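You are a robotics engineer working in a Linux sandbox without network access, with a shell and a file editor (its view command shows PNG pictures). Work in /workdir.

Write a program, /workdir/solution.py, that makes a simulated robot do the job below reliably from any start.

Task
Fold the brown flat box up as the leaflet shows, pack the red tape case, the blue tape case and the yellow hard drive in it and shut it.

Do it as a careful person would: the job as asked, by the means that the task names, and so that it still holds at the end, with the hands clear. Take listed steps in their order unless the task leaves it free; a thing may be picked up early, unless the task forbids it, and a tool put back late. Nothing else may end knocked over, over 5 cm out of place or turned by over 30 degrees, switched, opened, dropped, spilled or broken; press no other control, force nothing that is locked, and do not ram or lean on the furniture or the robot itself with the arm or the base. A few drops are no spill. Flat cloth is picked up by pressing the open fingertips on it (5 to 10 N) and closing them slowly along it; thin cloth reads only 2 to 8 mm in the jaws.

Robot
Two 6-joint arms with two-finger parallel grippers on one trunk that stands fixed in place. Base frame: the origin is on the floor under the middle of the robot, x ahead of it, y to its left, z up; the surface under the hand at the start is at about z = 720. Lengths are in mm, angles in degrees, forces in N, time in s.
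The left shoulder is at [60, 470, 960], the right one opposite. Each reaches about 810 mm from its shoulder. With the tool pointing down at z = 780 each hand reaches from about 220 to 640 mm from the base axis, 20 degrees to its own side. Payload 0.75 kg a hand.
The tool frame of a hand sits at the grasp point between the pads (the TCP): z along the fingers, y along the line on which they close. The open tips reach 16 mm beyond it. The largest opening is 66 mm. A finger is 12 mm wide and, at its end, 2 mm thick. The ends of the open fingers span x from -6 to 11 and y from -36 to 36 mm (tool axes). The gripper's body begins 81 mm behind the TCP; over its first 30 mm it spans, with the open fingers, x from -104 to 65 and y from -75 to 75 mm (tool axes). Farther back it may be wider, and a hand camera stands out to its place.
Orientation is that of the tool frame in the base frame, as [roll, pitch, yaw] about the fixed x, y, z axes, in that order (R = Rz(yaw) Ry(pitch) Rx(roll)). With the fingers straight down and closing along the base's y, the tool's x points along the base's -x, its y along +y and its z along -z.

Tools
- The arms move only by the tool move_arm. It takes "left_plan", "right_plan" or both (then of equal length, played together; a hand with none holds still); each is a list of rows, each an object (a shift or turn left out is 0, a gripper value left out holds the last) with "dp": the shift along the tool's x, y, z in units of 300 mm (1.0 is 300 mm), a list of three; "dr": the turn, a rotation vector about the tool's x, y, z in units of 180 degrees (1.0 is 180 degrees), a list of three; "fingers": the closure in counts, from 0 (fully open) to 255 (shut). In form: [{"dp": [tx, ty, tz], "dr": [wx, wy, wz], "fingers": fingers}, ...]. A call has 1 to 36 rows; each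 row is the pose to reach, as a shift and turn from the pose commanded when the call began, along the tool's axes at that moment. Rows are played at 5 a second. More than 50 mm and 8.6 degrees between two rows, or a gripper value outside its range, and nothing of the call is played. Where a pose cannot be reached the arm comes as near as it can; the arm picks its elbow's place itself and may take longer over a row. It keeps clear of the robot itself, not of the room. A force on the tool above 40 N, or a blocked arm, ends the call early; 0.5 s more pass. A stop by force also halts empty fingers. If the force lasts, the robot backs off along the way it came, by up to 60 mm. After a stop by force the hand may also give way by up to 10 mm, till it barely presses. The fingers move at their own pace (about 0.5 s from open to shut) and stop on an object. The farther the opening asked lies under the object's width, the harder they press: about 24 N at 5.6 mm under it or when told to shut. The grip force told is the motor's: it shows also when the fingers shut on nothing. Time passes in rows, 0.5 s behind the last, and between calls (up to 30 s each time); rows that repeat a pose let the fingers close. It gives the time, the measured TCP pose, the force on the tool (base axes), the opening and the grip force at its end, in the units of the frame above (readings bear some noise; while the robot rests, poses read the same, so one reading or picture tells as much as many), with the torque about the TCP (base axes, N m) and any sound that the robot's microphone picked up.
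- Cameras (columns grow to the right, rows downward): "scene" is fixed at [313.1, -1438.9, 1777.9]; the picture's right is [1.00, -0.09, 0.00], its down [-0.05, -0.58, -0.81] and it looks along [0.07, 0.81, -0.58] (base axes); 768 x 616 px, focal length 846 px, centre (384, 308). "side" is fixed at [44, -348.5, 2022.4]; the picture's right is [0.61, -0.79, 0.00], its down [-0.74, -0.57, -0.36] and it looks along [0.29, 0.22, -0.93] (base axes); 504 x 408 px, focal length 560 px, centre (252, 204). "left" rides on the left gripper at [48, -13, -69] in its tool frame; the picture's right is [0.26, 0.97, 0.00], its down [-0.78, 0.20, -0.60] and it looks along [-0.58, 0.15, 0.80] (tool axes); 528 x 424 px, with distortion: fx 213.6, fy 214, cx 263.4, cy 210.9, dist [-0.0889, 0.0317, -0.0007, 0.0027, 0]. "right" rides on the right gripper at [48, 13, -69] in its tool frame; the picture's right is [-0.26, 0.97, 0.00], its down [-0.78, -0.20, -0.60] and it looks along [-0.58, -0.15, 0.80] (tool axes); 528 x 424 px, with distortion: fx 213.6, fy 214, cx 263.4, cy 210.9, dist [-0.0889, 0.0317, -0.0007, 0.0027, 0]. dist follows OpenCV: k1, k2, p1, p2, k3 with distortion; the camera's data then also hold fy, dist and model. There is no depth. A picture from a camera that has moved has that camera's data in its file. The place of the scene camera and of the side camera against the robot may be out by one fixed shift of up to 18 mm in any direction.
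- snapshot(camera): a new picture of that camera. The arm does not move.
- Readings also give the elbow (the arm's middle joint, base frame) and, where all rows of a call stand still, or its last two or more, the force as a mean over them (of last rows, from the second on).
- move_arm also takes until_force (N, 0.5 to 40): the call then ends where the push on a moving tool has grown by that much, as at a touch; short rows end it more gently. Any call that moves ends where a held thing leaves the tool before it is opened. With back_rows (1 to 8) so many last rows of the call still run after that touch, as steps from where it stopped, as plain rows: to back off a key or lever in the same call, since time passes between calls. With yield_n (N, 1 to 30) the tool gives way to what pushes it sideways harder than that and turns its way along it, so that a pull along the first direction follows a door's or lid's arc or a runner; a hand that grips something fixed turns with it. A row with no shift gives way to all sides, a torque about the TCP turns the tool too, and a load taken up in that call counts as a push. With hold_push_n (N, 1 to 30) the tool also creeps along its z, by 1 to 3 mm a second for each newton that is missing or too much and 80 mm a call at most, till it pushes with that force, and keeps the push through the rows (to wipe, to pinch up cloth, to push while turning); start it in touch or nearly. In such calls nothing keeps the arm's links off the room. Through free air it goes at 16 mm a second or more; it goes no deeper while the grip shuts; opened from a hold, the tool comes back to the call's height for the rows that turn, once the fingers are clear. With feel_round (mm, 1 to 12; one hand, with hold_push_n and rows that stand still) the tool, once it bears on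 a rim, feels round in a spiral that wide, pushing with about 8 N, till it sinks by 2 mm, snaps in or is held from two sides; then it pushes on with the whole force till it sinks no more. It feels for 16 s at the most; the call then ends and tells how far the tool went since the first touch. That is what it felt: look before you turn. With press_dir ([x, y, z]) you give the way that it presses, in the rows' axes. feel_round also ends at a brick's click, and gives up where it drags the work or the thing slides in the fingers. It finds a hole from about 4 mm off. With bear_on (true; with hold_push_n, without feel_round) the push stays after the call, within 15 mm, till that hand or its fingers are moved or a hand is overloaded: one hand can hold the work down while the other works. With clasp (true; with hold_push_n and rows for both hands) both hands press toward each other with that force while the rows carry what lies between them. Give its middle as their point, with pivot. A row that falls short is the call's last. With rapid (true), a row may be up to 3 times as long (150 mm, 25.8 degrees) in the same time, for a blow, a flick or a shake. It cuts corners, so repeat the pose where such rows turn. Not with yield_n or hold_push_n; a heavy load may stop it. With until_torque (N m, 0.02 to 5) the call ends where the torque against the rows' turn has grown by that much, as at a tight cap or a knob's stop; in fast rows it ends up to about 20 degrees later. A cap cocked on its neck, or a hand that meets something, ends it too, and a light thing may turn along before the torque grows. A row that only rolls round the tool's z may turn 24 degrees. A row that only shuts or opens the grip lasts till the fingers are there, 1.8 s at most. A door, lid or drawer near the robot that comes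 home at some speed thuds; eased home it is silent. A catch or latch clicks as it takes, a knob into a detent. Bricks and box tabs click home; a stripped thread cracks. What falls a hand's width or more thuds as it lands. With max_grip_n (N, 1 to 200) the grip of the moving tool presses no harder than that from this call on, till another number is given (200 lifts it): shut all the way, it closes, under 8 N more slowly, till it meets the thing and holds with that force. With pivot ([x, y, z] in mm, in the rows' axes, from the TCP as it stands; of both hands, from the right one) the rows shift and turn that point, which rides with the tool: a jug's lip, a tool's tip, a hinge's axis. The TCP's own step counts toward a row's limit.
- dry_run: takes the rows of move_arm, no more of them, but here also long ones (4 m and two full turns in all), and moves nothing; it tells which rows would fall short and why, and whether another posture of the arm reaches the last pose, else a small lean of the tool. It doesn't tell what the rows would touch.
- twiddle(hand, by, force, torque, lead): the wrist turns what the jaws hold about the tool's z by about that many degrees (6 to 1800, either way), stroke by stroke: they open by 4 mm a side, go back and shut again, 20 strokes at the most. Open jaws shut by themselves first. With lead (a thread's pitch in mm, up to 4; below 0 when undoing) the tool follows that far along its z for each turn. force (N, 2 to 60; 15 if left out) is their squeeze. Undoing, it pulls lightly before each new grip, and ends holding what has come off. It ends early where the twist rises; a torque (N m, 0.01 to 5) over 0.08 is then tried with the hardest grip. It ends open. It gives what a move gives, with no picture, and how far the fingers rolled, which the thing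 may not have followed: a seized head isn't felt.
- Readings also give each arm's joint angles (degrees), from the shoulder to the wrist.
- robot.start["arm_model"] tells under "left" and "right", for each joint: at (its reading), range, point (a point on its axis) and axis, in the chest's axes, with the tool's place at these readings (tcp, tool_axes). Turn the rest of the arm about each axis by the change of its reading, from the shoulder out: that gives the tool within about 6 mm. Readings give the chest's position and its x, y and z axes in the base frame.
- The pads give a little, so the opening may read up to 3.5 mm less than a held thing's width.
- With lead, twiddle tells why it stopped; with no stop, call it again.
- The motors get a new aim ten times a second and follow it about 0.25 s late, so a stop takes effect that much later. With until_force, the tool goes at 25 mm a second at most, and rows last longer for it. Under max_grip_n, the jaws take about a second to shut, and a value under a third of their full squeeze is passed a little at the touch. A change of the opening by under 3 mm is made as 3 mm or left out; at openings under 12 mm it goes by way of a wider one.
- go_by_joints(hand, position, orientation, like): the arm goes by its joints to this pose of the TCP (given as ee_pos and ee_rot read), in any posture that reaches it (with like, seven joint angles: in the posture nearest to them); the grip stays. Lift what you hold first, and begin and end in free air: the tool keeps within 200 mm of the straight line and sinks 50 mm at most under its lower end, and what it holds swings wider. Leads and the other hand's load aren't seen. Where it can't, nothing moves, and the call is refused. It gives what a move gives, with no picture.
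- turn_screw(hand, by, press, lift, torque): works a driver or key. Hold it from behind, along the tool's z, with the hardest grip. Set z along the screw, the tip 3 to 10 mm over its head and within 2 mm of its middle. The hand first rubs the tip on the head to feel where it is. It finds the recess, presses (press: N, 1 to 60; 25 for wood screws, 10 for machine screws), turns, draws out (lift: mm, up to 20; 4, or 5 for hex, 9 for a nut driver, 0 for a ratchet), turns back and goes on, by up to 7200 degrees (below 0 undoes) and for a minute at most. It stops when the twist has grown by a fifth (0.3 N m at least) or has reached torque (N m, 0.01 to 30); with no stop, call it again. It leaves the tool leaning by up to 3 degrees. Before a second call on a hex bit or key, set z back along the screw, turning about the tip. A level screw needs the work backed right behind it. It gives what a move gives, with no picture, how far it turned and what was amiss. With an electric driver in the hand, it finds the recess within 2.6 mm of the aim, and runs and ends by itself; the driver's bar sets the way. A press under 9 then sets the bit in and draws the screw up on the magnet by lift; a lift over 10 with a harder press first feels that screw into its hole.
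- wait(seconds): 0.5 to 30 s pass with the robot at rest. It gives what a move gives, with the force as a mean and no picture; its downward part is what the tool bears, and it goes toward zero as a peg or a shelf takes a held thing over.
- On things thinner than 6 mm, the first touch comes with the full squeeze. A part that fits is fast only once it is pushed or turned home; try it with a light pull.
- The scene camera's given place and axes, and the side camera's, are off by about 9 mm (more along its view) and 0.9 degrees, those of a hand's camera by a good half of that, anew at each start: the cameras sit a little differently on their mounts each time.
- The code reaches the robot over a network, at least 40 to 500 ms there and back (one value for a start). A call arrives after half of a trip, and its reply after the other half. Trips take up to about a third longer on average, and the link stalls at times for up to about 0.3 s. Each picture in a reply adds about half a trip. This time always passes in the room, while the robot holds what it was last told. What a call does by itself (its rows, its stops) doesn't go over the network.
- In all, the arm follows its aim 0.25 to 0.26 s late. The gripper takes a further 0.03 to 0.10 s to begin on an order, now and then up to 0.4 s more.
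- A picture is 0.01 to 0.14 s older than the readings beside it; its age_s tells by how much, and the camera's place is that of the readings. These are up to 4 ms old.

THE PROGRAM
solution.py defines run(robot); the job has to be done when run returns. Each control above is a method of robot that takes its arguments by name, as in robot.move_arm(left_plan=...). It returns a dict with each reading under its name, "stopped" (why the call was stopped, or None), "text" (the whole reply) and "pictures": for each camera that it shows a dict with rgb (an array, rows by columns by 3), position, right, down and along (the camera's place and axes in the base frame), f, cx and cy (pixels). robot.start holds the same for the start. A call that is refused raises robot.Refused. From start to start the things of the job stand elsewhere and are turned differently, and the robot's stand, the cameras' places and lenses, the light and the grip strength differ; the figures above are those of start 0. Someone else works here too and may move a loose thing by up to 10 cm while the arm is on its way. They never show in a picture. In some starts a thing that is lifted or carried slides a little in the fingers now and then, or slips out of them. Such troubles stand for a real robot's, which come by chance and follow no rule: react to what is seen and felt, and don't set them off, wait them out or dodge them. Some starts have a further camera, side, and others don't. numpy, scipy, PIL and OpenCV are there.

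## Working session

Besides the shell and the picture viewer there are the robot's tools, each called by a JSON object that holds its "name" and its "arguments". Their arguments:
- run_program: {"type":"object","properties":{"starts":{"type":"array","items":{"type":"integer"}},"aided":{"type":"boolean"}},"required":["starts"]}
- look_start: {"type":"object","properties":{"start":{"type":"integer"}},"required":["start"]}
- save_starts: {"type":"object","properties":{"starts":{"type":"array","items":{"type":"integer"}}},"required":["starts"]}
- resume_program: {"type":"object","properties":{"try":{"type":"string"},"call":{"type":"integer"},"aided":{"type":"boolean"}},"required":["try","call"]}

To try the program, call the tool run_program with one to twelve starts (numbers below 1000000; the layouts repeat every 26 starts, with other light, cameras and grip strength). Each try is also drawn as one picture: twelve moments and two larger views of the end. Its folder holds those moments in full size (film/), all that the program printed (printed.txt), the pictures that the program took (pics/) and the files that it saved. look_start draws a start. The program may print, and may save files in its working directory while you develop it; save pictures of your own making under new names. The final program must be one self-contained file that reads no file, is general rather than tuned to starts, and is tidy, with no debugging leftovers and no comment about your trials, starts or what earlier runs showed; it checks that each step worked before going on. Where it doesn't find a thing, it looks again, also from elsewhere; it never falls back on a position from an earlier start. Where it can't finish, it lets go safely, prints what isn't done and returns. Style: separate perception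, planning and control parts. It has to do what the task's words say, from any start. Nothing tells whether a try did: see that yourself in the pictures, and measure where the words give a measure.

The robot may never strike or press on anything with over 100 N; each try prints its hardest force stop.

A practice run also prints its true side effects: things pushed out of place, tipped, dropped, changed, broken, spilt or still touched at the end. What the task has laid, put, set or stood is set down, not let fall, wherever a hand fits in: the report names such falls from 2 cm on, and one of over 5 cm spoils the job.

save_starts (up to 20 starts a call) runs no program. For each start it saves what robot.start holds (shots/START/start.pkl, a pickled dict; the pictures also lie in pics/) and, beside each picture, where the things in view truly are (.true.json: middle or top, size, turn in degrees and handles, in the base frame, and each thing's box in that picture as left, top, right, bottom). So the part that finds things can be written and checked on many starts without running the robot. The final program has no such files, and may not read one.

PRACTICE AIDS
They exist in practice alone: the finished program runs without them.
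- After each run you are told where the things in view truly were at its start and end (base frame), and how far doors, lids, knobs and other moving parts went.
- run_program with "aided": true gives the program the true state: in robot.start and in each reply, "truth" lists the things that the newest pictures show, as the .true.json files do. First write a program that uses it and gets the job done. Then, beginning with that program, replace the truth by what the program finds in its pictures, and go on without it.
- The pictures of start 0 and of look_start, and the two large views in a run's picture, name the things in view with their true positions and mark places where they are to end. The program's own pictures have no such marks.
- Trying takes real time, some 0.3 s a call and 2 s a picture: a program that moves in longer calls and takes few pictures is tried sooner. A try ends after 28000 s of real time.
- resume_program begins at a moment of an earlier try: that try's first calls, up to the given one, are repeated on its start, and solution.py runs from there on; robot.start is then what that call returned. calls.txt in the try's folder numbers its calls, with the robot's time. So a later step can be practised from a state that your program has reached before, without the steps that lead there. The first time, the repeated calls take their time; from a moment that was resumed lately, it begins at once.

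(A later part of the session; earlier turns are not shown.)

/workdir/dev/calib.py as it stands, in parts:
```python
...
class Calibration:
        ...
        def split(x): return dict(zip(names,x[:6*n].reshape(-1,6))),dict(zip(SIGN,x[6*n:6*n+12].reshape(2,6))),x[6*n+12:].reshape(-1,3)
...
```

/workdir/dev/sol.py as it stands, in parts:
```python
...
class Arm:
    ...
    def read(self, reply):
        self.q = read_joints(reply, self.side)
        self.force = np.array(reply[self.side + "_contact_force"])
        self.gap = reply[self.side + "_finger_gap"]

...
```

```bash
cd /workdir; cat src/70_hands.py src/85_pack.py
```

```text
# ======================================================================================================
# Control: the moves that all steps share
# ======================================================================================================

class Hands:
    """Going to the work, landing, looking, holding the box down and sliding it."""

    def __init__(self, rig, eyes, scene):
        self.rig, self.eyes, self.scene = rig, eyes, scene
        self.arms = rig.arms
        self.hold = None        # the plan of the hand that holds the box down
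        self.board_home = None  # where the work board belongs, while it is drawn aside

    def on_box(self, keys):
        return [key.moved(self.scene.box) for key in keys]

    def travel(self, side, q, item=None):
        arm = self.arms[side]
        if np.abs(q - arm.aim - arm.offset).max() > 1.5:
            for stop in route(side, arm.joints, q, arm.gap, self.scene, self.arms[OTHER[side]].shape, item):
                self.rig.jump(side, stop)

    def park(self, side):
        self.travel(side, joints_for(side, PARK[side]))

    def clear_of(self, choice):
        """Parks the other hand if it is idle and in the way of a plan."""
        other = OTHER[choice.plan.side]
        if not (self.hold and self.hold.side == other) and choice.shape.distance_to_arm(self.arms[other].shape) < 55:
            self.park(other)

    def go_to(self, choice, item=None):
        """Takes a hand to where its plan hovers."""
        self.clear_of(choice)
        self.travel(choice.plan.side, choice.joints[0], item)

    def land(self, side, key, press=0.0, within=1.5):
        """Comes down on a key from where the hand hovers."""
        if abs(key.gap - self.arms[side].wanted_gap) > 6:
            self.rig.grip(side, key.gap, rows=2)
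        self.rig.follow(side, [key.above(HOVER), key.above(8)], step=20, max_grip_n=200)
        self.rig.settle(side, within)
        self.rig.follow(side, [key.above(4), key] + [key.pressing(press)] * (press > 0), step=4)

    def rise(self, side, gap=None, height=HOVER):
        key = self.arms[side].key.above(0)
        free = key._replace(gap=key.gap if gap is None else gap)
        keys = [key, key.above(3), free.above(6), free.above(12), free.above(height)]
        self.rig.follow(side, keys, step=20, max_grip_n=200)

    def let_go(self):
        if self.hold:
            side, self.hold = self.hold.side, None
            self.rise(side, height=HOVER + 15)

    def recover(self, touched):
        """After a mishap: frees the hands and looks again."""
        self.come_free()
        try:
            self.inspect(*touched)
        except Mishap as mishap:
            print(f"looking again: {mishap}")

    def retire(self):
        """Frees the hands and takes them away from the work."""
        self.come_free()
        for side in SIDES * 2:
            try:
                self.park(side)
            except Mishap as mishap:
                print(f"parking the {side} hand: {mishap}")

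    def come_free(self):
        """Opens the hands that are at the work, and draws them back and up; one that holds the box goes last."""
        holding, self.hold = self.hold and self.hold.side, None
        for side in sorted(SIDES, key=lambda side: side == holding):
            if self.near_box(side):
                for back in (35, 0):
                    with contextlib.suppress(Mishap):
                        self.withdraw(side, back)
                        break

    def near_box(self, side):
        fingers = self.arms[side].shape.fingers
        distance = min(block.distance(fingers).min() for block in self.scene.panel_blocks(PANELS))
        return fingers[:, 2].min() < TABLE + 70 or distance < 25

    def withdraw(self, side, back):
        arm = self.arms[side]
        self.rig.follow(side, [arm.key.above(0)], fingers=False)
        self.rig.grip(side, min(arm.gap + 18, OPEN))
        key = backed_off(arm.key, back)
        self.rig.follow(side, [key, key.above(max(TABLE + 90 - apply(key.pose, TIP)[2], 15))], step=15)

    def spares_hold(self, choice):
        if not self.hold:
            return True
        return choice.plan.side != self.hold.side and choice.shape.distance_to_arm(self.arms[self.hold.side].shape) > 25

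    def look_round(self, target, creases, read):
        """Looks at a point of the box's frame, from one place after another, until the views can be read."""
        views, been = [], []
        for _ in range(4):
            shunned = np.vstack([*been, self.arms[self.hold.side].shape.hand if self.hold else np.zeros((0, 3))])
            plans = self.with_travel(view_plans(self.scene, target, creases, shunned))
            choice = next(filter(self.spares_hold, Options(plans, self.scene).ranked(self.scene)), None)
            if choice:
                self.go_to(choice)
                if self.arms[choice.plan.side].gap < OPEN - 12:
                    self.rig.grip(choice.plan.side, OPEN, rows=1)
                been.append(apply(self.scene.box, choice.plan.style))
            views += self.eyes.views_of(apply(self.scene.box, target))
            if read(views):
                return True
            if not choice or len(been) > 1:
                self.let_go()
        return False

    def inspect(self, *touched):
        """Measures the box's place and its creases, above all those that were just worked on."""
        for wide in (False, True):
            target = middle_of(self.scene, touched)
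            if self.look_round(target, touched, lambda views: self.eyes.study_box(views, touched, wide)):
                return
            if not self.eyes.box_lost:
                return print("the pictures leave doubt about the box")
            for side in SIDES:
                self.park(side)
        raise Stuck("the box cannot be made out")

    def find_item(self, name):
        """Measures where an item lies; if it is not where it was, looks all over the table."""
        scene = self.scene
        last = [apply(inv(scene.box), scene.items[name][:3, 3])] if name in scene.items else []
        for target in last + [[0, y, 0] for y in (-300, -100, 150)]:
            if self.look_round(np.array(target), (), lambda views: self.eyes.place_item(name, views)):
                return
        raise Stuck(f"the {name} is not to be seen")

    def with_travel(self, plans):
        """The same plans, dearer by the way that each hand has to go."""
        def way(plan):
            distance, angle = apart(self.arms[plan.side].pose, self.scene.box @ plan.keys[0].pose)
            return min(distance / 150 + angle / 30, 3.0)
        return [plan._replace(cost=plan.cost + way(plan)) for plan in plans]

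    def pick(self, step, needed=0.0):
        """Picks the plans of a step, keeping the present hold if it will do. None if there are none."""
        step = step._replace(work=self.with_travel(step.plans(self.scene)))
        keeping = any(plan is self.hold for plan in step.hold)
        return (keeping and Chooser(step._replace(hold=[self.hold]), self.scene).pick(self.scene, 3)
                or Chooser(step, self.scene).pick(self.scene, needed))

    def prepare(self, step, *later):
        """Makes room for a step, and if it can for later ones too; sets the holding hand and brings the working
        one over its work. Gives that hand's plan."""
        moves, looks = 0, 0
        while moves < 5 and looks < 5:
            pick = self.pick(step, SCANT)
            cramped = not pick or pick.room < (2 if moves == 0 else 0 if moves < 3 else SCANT)
            if cramped and self.rearrange(step, later, last_resort=not pick):
                moves += 1
                continue
            if not pick:
                raise OutOfReach("no hand can get at the work")
            planned, looks = self.scene.pose_of(step.item), looks + 1
            if not (pick.hold and pick.hold.plan is self.hold):
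                self.let_go()
                if pick.hold and not self.take_hold(pick.hold, planned, looks > 2):
                    continue
            if self.arrive(pick.work, planned, step.item, looks > 2):
                return pick.work.plan
            self.let_go()
        raise Mishap("things do not stay where they are seen")

    def rearrange(self, step, later, last_resort):
        """Moves something to give a step more room. Tells whether there was such a move."""
        if later and self.make_room(room_for(self.scene, [step, *later])):
            return True
        rating = room_for(self.scene, [step])
        return self.make_room(rating) or last_resort and (self.make_room(rating, SCANT) or self.draw_board_aside(step))

    def arrive(self, choice, planned, item=None, trusting=False):
        """Takes a hand over its work and looks. Tells whether the box, or the item, is still where it was.

        If the box cannot be made out from there, it is looked at from elsewhere, unless that has just been done.
        """
        self.go_to(choice, item)
        views = self.eyes.views_of(apply(self.arms[choice.plan.side].pose, TIP + [0, 0, HOVER]))
        if item and not self.eyes.place_item(item, views) and not trusting:
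            self.find_item(item)
            return False
        if not item and not self.eyes.check_box(views) and not trusting:
            self.inspect()
            return False
        distance, angle = apart(planned, self.scene.pose_of(item))
        return distance < 14 and angle < (8 if item else 4)

    def take_hold(self, choice, planned, trusting):
        if not self.arrive(choice, planned, trusting=trusting):
            return False
        self.land(choice.plan.side, self.on_box(choice.plan.keys)[-1], press=HOLD, within=4)
        self.hold = choice.plan
        return True

    def find_room(self, scene, rating, least=0.0):
        grips = list(wall_grip_plans(scene))
        return better_place(scene, rating, self.with_travel(grips or FLOOR_HANDLES), bool(grips), least)

    def make_room(self, rating, least=0.0):
        """Slides the box to the nearest place that a rating gives enough room. Tells whether there is one."""
        found = self.find_room(self.scene, rating, least)
        if found:
            way, choice = found
            self.let_go()
            if self.arrive(choice, self.scene.box):
                key = choice.plan.keys[1]
                self.slide_box(choice.plan.side, key, way, press=0 if key.gap else HOLD)
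        return bool(found)

    def slide_box(self, side, key, way, press):
        self.land(side, key.moved(self.scene.box), press=press, within=3)
        if not press:
            self.rig.grip(side, 0)
        keys = [key.pressing(press).moved(lying(place)) for place in way]
        self.rig.follow(side, keys, step=16, turn=4, fingers=False)
        self.scene.move_box(lying(way[-1]))
        self.rig.grip(side, key.gap, rows=2)
        self.rise(side)
        self.inspect()

    def drag(self, name, shift, touches, force):
        """Sets a hand on an item or beside it, and draws along what it presses on."""
        plan = self.prepare(drag_step(name, shift, touches))
        start = plan.style.moved(self.scene.items[name])
        self.land(plan.side, start, press=force, within=2)
        self.rig.follow(plan.side, [start.moved(pose(shift)).pressing(force)], step=6)
        self.rise(plan.side)

    def board_at_home(self):
        return not self.board_home or apart(self.board_home.pose, self.scene.bystanders["board"].pose)[0] < 25

    def draw_board_aside(self, step):
        """Where the work board leaves a step no room, it is drawn aside for a while. Tells whether that helps."""
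        scene = self.scene
        if step.item or not self.board_at_home() or len(scene.on_board()) < 2:
            return False
        for shift in board_shifts(scene):
            there = copy.deepcopy(scene)
            there.move_board(pose(shift))
            if self.find_room(there, room_for(there, [step])):
                self.board_home = self.board_home or scene.bystanders["board"]
                self.draw_board(self.board_home.pose[:3, 3] + shift)
                return True
        return False

    def draw_board(self, goal):
        """Draws the work board toward a goal, with the fingers astride one item. Another shows how far it has come."""
        scene, names = self.scene, self.scene.on_board()
        if len(names) < 2:
            raise Mishap("the work board cannot be made out")
        shift = goal - scene.bystanders["board"].pose[:3, 3]
        handle = max(names, key=lambda name: bool(self.pick(drag_step(name, shift, board_grips()), SCANT)))
        witness = [name for name in names if name != handle][-1]
        self.find_item(witness)
        self.drag(handle, shift, board_grips(), BOARD_DRAG)
        scene.move_board(pose(shift))
        expected = scene.items[witness]
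        self.find_item(witness)
        seen, scene.items[witness] = scene.items[witness], expected
        scene.move_board(lying(place_of(seen)) @ inv(lying(place_of(expected))))


class Worker:
    """What the parts of the job share."""

    def __init__(self, hands):
        self.hands, self.rig, self.eyes, self.scene = hands, hands.rig, hands.eyes, hands.scene
        self.angles = hands.scene.angles

    def until(self, done, attempt, what, tries, touched=()):
        """Repeats an attempt, which may touch some creases, until the pictures show that it is done."""
        for _ in range(tries):
            if done():
                return
            try:
                attempt()
            except Mishap as mishap:
                print(f"{what}: {mishap}")
                self.hands.recover(touched)
        if not done():
            raise Stuck(f"could not {what}")


class Surveyor(Worker):
    """The first look round: it calibrates arms and cameras on the flat blank, and finds the other things."""

    def survey(self):
        self.mapped = False
        self.until(lambda: self.mapped, self.attempt, "make out the flat box", 3)
        for name in ITEM_SIZES:
            if name not in self.scene.items:
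                self.hands.find_item(name)

    def attempt(self):
        hands, eyes = self.hands, self.eyes
        found = eyes.find_blank()
        for side in SIDES:
            hands.park(side)
        if not found:
            return eyes.begin_survey()
        eyes.calibrate_by(*eyes.fixed)
        eyes.find_leaflet()
        for side in SIDES:
            for choice in survey_choices(self.scene, side, 7):
                hands.travel(side, choice.joints[0])
                eyes.calibrate_by(side)
            hands.park(side)
        eyes.calibrate_by(*eyes.fixed)
        if not eyes.blank_stayed() or not eyes.calibrated():
            return eyes.begin_survey()
        eyes.map_table()
        self.mapped = True
class Packer(Worker):
    """Lays the three items side by side on the floor of the box."""

    def pack(self):
        *cases, drive = ITEM_SIZES
        self.until(self.hands.board_at_home, self.return_board, "draw the work board back", 4)
        for name, x in reversed(list(zip(cases, SLOTS))):
            self.until(lambda: self.lies_in_box(name) and self.corners(name)[:, 0].dot([x] * 4) > 140 * abs(x),
                       lambda: self.bring(name, x), f"pack the {name}", 6)
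        self.until(lambda: self.lies_in_box(drive), lambda: self.bring_between(drive, cases), f"pack the {drive}", 6)
        for name in cases:
            self.hands.find_item(name)
            self.until(lambda: np.abs(self.corners(name)[:, 0]).max() < WING_ROOM,
                       lambda: self.draw_in(name), f"draw the {name} in", 4)

    def return_board(self):
        home = self.hands.board_home
        clear = room_beside(self.scene, home)
        if clear(place_of(self.scene.box), 0) is not None:
            self.hands.draw_board(home.pose[:3, 3])
        elif not self.hands.make_room(clear):
            raise OutOfReach("the box cannot be got out of its way")

    def corners(self, name):
        """The corners of an item's underside, in the box's frame."""
        length, width, _ = ITEM_SIZES[name]
        corners = grid((-0.5, 0.5), (-0.5, 0.5), [0]) * [length, width, 0]
        return apply(inv(self.scene.box) @ self.scene.items[name], corners)

    def lies_in_box(self, name):
        corners = self.corners(name)
        lengthwise = np.ptp(corners[:, 0]) < ITEM_SIZES[name][1] + 22
        return lengthwise and (np.abs(corners - [0, PACKED_Y, CARD]) < [95, 66, 5]).all()

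    def lane(self, cases):
        """The middle and the width of the free strip between the tape cases."""
        high, low = self.corners(cases[0])[:, 0].min(), self.corners(cases[1])[:, 0].max()
        return (high + low) / 2, high - low

    def bring_between(self, name, cases):
        if self.lane(cases)[1] < SPREAD + 9 and name not in self.scene.packed:
            self.spread()
        self.bring(name, self.lane(cases)[0])

    def spread(self):
        plan = self.hands.prepare(Step(list(spread_plans())))
        self.hands.land(plan.side, self.hands.on_box(plan.keys)[-1]._replace(gap=0.0))
        for gap in (28, 40, SPREAD):
            self.rig.grip(plan.side, gap, rows=2)
        self.hands.rise(plan.side, 38)
        for name in list(self.scene.packed):
            self.hands.find_item(name)

    def bring(self, name, x):
        hands, rig, scene = self.hands, self.rig, self.scene
        goal = lying([x, PACKED_Y, 90], CARD)
        try:
            plan = hands.prepare(Step(lambda there: list(carry_plans(there, name, goal)), item=name))
        except OutOfReach:
            return self.draw_nearer(name)
        side, (grip, turn), start = plan.side, plan.style, scene.items[name]
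        turn += wrap(place_of(scene.box @ goal)[2] - place_of(start)[2] - turn, 180)
        way = carrying_way(start, scene.box @ goal, turn)
        goal = inv(scene.box) @ way[-1]
        hands.land(side, Key(way[0] @ grip, OPEN))
        rig.grip(side, 0, rows=4)
        try:
            self.carry(side, name, [T @ grip for T in way[1:-1]])
            self.eyes.check_box(self.eyes.views_of(scene.box[:3, 3]))
            self.set_down(side, name, scene.box @ goal, grip)
        except Mishap as mishap:
            print(f"carrying the {name}: {mishap}")
            if self.holds(side, name):
                self.carry(side, name, [raised(rig.arms[side].pose, max(TABLE + 68 - rig.arms[side].pose[2, 3], 0))])
                self.set_down(side, name, start, grip)
            hands.come_free()
        hands.find_item(name)

    def holds(self, side, name):
        return abs(self.rig.arms[side].gap - ITEM_SIZES[name][1] + 1.5) < 5

    def carry(self, side, name, poses, step=14):
        if self.holds(side, name):
            self.rig.follow(side, [Key(T, 0.0) for T in poses], step=step, fingers=False, carrying=True)
        if not self.holds(side, name):
            raise Mishap("it is not in the hand")

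    def set_down(self, side, name, place, grip):
        key = Key(place @ grip, 0.0)
        self.carry(side, name, [key.above(TABLE + 59 - place[2, 3]).pose, key.above(22).pose], step=12)
        self.rig.settle(side, 1.5)
        self.rig.follow(side, [key.above(6), key.pressing(2)], step=6, fingers=False, carrying=True)
        self.scene.set_item(name, place)
        self.rig.grip(side, ITEM_SIZES[name][1] + 5)
        self.hands.rise(side, height=HOVER + 10)

    def draw_nearer(self, name):
        shift = nearer_place(self.scene, name)
        if shift is None:
            raise OutOfReach(f"the {name} cannot be drawn nearer")
        self.drag(name, shift)

    def draw_in(self, name):
        outermost = max(self.corners(name)[:, 0], key=abs)
        self.drag(name, self.scene.box[:3, 0] * (np.sign(outermost) * (WING_ROOM - 7) - outermost))

    def drag(self, name, shift):
        self.hands.drag(name, shift, item_sticks(name), DRAG)
        self.scene.items[name] = pose(shift) @ self.scene.items[name]
        self.hands.find_item(name)
```

```bash
cd /workdir; awk '{print substr($0,1,110)}' runs/075_start129/calls.txt | sed -n '1,4p'; grep -c . runs/075_start129/calls.txt; python3 - <<'E'
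import re
L=open('/workdir/runs/075_start129/calls.txt').read().splitlines()
print(L[500][:400])
E
ls runs/075_start129/pics | tail -5
```

```text
1 6.6 s go_by_joints
2 8.1 s go_by_joints
3 8.1 s snapshot
4 8.5 s snapshot
871
501 718.8 s move_arm
897_right.png
898_scene.json
898_scene.png
899_side.json
899_side.png
```

View /workdir/runs/075_start129/film.png

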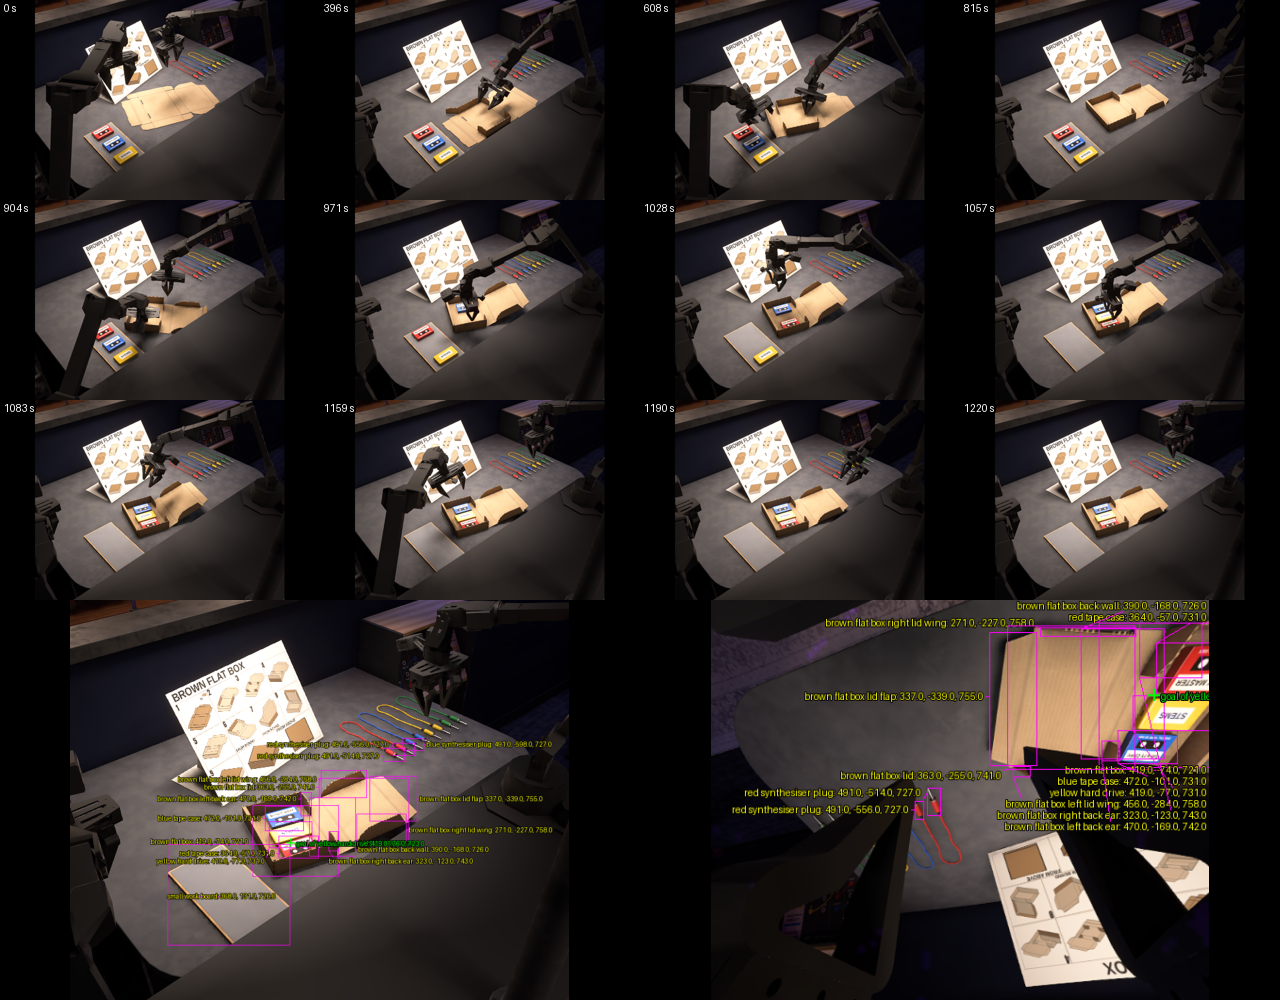

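```bash
cd /workdir/runs/075_start129; python3 - <<'E'
import re,os
L=[l.split() for l in open('calls.txt').read().splitlines()]
out=[]
for l in L:
    t=float(l[1])
    if 740<t<925: out.append(f"{l[0]}:{l[1]}:{l[3][:4]}")
print(' '.join(out))
E
ls pics | grep png | awk -F_ '$1>=520 && $1<=720' | tr '\n' ' '; cat pics/600_*.json 2>/dev/null | head -c 600
```

```text
516:741.0:move 517:746.6:move 518:747.9:move 519:750.9:move 520:752.0:move 521:754.4:move 522:756.6:move 523:758.8:go_b 524:758.9:snap 525:759.0:snap 526:759.1:snap 527:761.3:go_b 528:761.4:snap 529:761.5:snap 530:761.6:snap 531:763.1:move 532:764.5:move 533:769.1:move 534:771.2:move 535:779.8:wait 536:780.9:move 537:783.8:move 538:786.0:move 539:787.3:go_b 540:787.4:snap 541:787.5:snap 542:787.6:snap 543:789.8:go_b 544:789.8:snap 545:790.0:snap 546:790.1:snap 547:791.3:move 548:792.7:move 549:794.1:move 550:799.6:move 551:801.6:move 552:804.3:move 553:805.5:move 554:806.3:go_b 555:807.1:go_b 556:809.3:move 557:811.4:move 558:814.5:go_b 559:814.6:snap 560:814.7:snap 561:814.8:snap 562:818.2:go_b 563:818.3:snap 564:818.4:snap 565:818.5:snap 566:820.2:move 567:821.7:move 568:825.6:move 569:826.6:move 570:828.8:move 571:830.9:move 572:832.2:go_b 573:832.3:snap 574:832.4:snap 575:832.5:snap 576:848.3:go_b 577:848.4:snap 578:848.5:snap 579:848.6:snap 580:849.9:move 581:851.3:move 582:852.2:move 583:853.6:move 584:856.2:move 585:857.3:move 586:859.3:move 587:860.4:go_b 588:861.5:move 589:861.6:snap 590:861.7:snap 591:861.8:snap 592:864.9:go_b 593:864.9:snap 594:865.0:snap 595:865.2:snap 596:866.6:move 597:868.0:move 598:869.4:move 599:871.5:go_b 600:871.6:snap 601:871.7:snap 602:871.8:snap 603:873.1:move 604:874.5:move 605:875.2:move 606:876.0:move 607:877.0:move 608:879.3:move 609:880.1:move 610:882.5:move 611:882.8:snap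 612:882.9:snap 613:883.0:snap 614:885.8:move 615:887.8:go_b 616:891.0:go_b 617:891.1:snap 618:891.2:snap 619:891.3:snap 620:892.8:move 621:894.2:move 622:895.9:go_b 623:896.0:snap 624:896.1:snap 625:896.2:snap 626:897.7:move 627:898.6:move 628:901.0:move 629:903.4:move 630:903.7:snap 631:903.8:snap 632:903.9:snap 633:906.4:go_b 634:906.5:snap 635:906.5:snap 636:906.7:snap 637:907.7:move 638:909.1:move 639:911.6:move 640:916.3:move 641:918.5:move 642:919.7:move 643:920.8:move 644:921.1:snap 645:921.2:snap 646:921.4:snap
520_side.png 522_right.png 523_scene.png 524_side.png 535_right.png 536_scene.png 537_side.png 539_right.png 540_scene.png 541_side.png 552_right.png 553_scene.png 554_side.png 556_right.png 557_scene.png 558_side.png 568_right.png 569_scene.png 570_side.png 572_right.png 573_scene.png 574_side.png 587_right.png 588_scene.png 589_side.png 591_right.png 592_scene.png 593_side.png 601_right.png 602_scene.png 603_side.png 605_right.png 606_scene.png 607_side.png 617_right.png 618_scene.png 619_side.png 621_right.png 622_scene.png 623_side.png 628_left.png 629_scene.png 630_side.png 639_left.png 640_scene.png 641_side.png 645_left.png 646_scene.png 647_side.png 651_right.png 652_scene.png 653_side.png 658_right.png 659_scene.png 660_side.png 662_right.png 663_scene.png 664_side.png 672_right.png 673_scene.png 674_side.png 678_right.png 679_scene.png 680_side.png 690_right.png 691_scene.png 692_side.png 694_left.png 695_right.png 696_scene.png 697_side.png 704_right.png 705_scene.png 706_side.png 712_right.png 713_scene.png 714_side.png 716_right.png 717_scene.png 718_side.png 
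```

```bash
cd /workdir/runs/075_start129/pics; python3 - <<'E'
import cv2,numpy as np
names=['568_right','572_right','587_right','591_right','601_right','605_right','617_right','672_right','678_right']
ims=[]
for n in names:
    im=cv2.imread(n+'.png'); cv2.putText(im,n,(5,20),0,0.6,(0,255,0),2); ims.append(im)
g=np.vstack([np.hstack(ims[i:i+3]) for i in range(0,9,3)])
cv2.imwrite('/tmp/m1.png',g)
names=['569_scene','588_scene','602_scene','673_scene','679_scene','691_scene']
ims=[]
for n in names:
    im=cv2.imread(n+'.png')[200:440,230:560]; im=cv2.resize(im,None,fx=1.6,fy=1.6); cv2.putText(im,n,(5,20),0,0.6,(0,255,0),2); ims.append(im)
cv2.imwrite('/tmp/m2.png',np.vstack([np.hstack(ims[i:i+3]) for i in range(0,6,3)]))
E
```

```text
(no output)
```

View /tmp/m1.png

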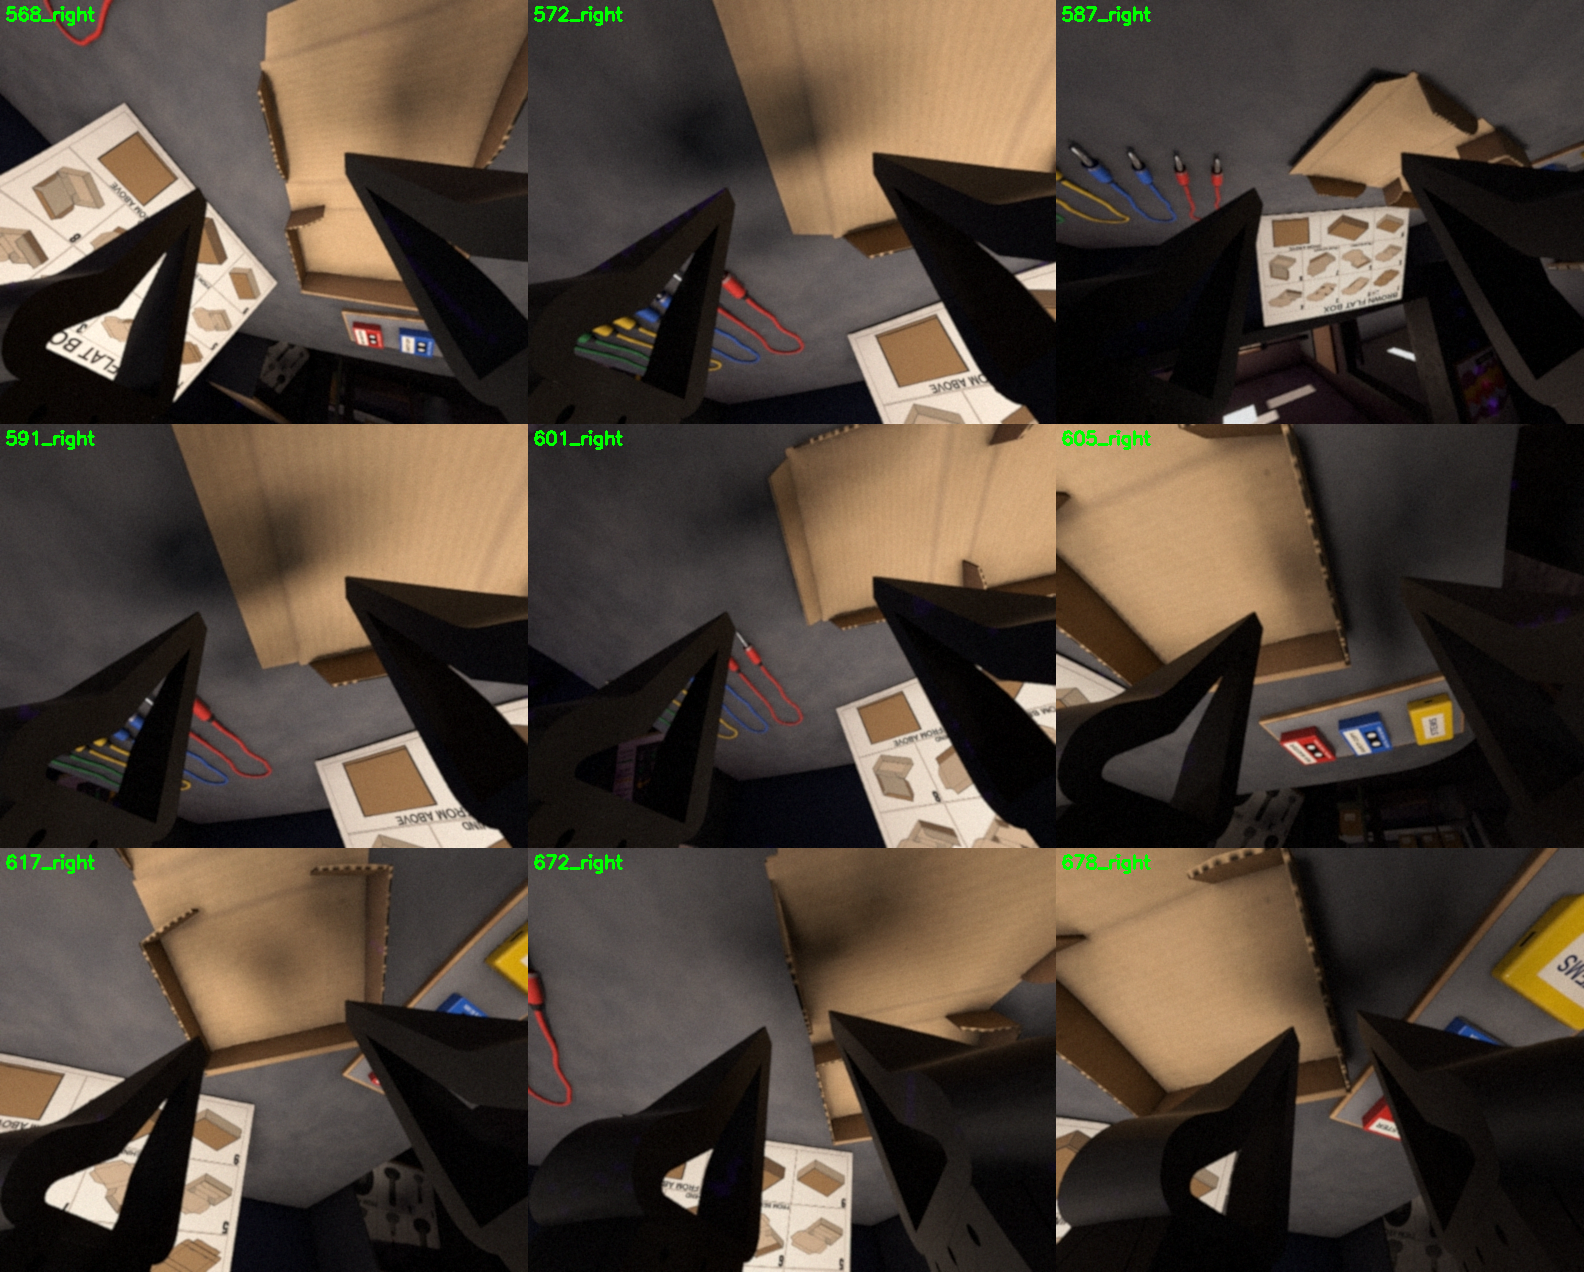

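View /tmp/m2.png

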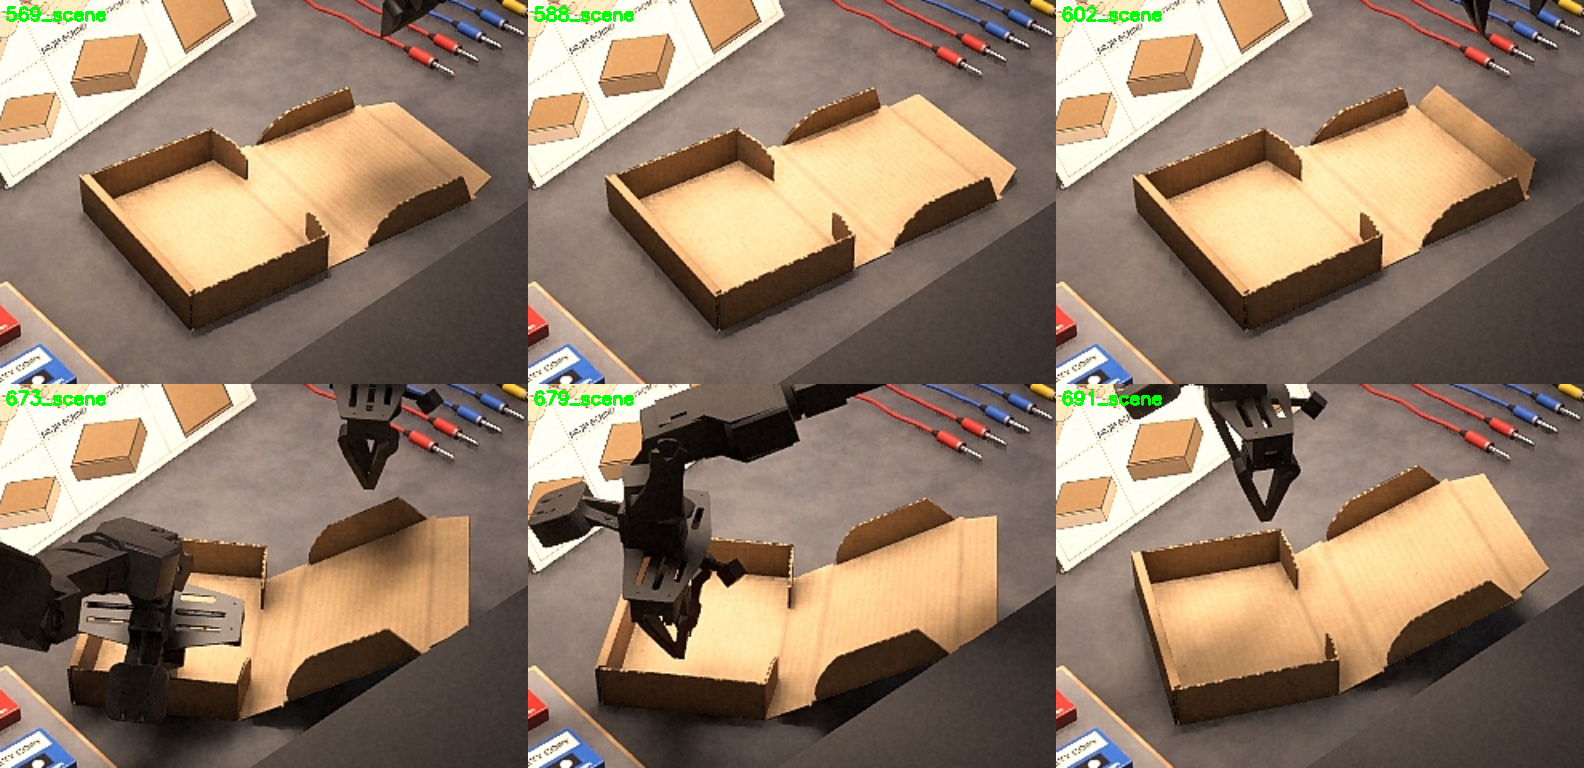

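```bash
cd /workdir/runs/075_start129/pics; python3 - <<'E'
import cv2,numpy as np
names=['606_scene','618_scene','622_scene','629_scene','640_scene','646_scene','652_scene','659_scene','663_scene']
ims=[]
for n in names:
    im=cv2.imread(n+'.png')[200:440,230:560]; im=cv2.resize(im,None,fx=1.5,fy=1.5); cv2.putText(im,n,(5,20),0,0.6,(0,255,0),2); ims.append(im)
cv2.imwrite('/tmp/m2.png',np.vstack([np.hstack(ims[i:i+3]) for i in range(0,9,3)]))
E
cd /workdir; grep -n "def lid_lift" -A32 src/50_motions.py | head -80
```

```text
319:def lid_lift(style, angles):
320-    """Fingertips that pinch a wing carry the lid round the back wall's crease; the wing turns between them."""
321-    (across, flip, least), frame, keys = style[:3], crease_frame("back"), []
322-    for angle in angles:
323-        pinch, slope = np.array([0, CARD / 2]) + 125 * heading(angle) + 17 * heading(angle + 90), max(least, angle + 50)
324-        push = (3 * heading(angle) + 2.5 * heading(angle + 90)) * min(angle / 10, 1)
325-        R = axes([-cos(slope), 0, -sin(slope)], [0, flip, 0])
326-        tool = tips_at([pinch[0], -96 * across, pinch[1]], R)
327-        keys.append(Key(tool, 28.0, np.array([push[0], 0, push[1]])).moved(frame))
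328-    return keys
329-
330-
331:def lid_lift_plans(rest):
332-    for style in itertools.product((1, -1), (1, -1), (90, 72, 108), (90, 80, 70)):
333-        keys = lid_lift(style, np.linspace(rest, style[3], 4))
334-        keys = [backed_off(keys[0], HOVER), *keys, backed_off(keys[2], 45)]
335-        yield from (Plan(side, keys, abs(style[2] - 90) / 15 + (90 - style[3]) / 3, style) for side in SIDES)
336-
337-
338-def on_lid(turn, radius):
339-    """A point of the lid's outer face; 'turn' is the bend of the back wall's crease and the lid's together."""
340-    return (np.array([0, CARD / 2]) + 43.1 * heading(min(turn, 90)) + radius * heading(turn)
341-            + CARD / 2 * heading(turn - 90))
342-
343-
344-AJAR = 160.0        # here the wings are in, and the tuck flap can still pass over the front wall
345-LID_MOMENT = 320.0  # N mm
346-
347-
348-def lid_sweep(jaws, turns):
349-    """One fingertip takes the lid over, and slides toward its crease; the other comes to stand behind the back wall."""
350-    keys, tilt = [], -36
351-    for turn in turns:
352-        radius = np.interp(turn, [95, 130], [105, 45])
353-        gap = np.interp(turn, [105, 135], [0, (CARD / 2 + 1 - on_lid(AJAR, 45)[0]) / cos(tilt)])
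354-        keys.append(jaws.inner_at(on_lid(turn, radius), tilt, gap, LID_MOMENT / radius * heading(turn + 90)))
355-    return keys
356-
357-
358-def lid_sweep_plans(rest):
359-    for jaws, cost in jaw_styles("back", (0,)):
360-        keys = lid_sweep(jaws, np.linspace(rest - 22, AJAR, 6))
361-        yield Plan("right", [backed_off(keys[0], 110), *keys, backed_off(keys[-1], 50)], cost, jaws)
362-
363-
```

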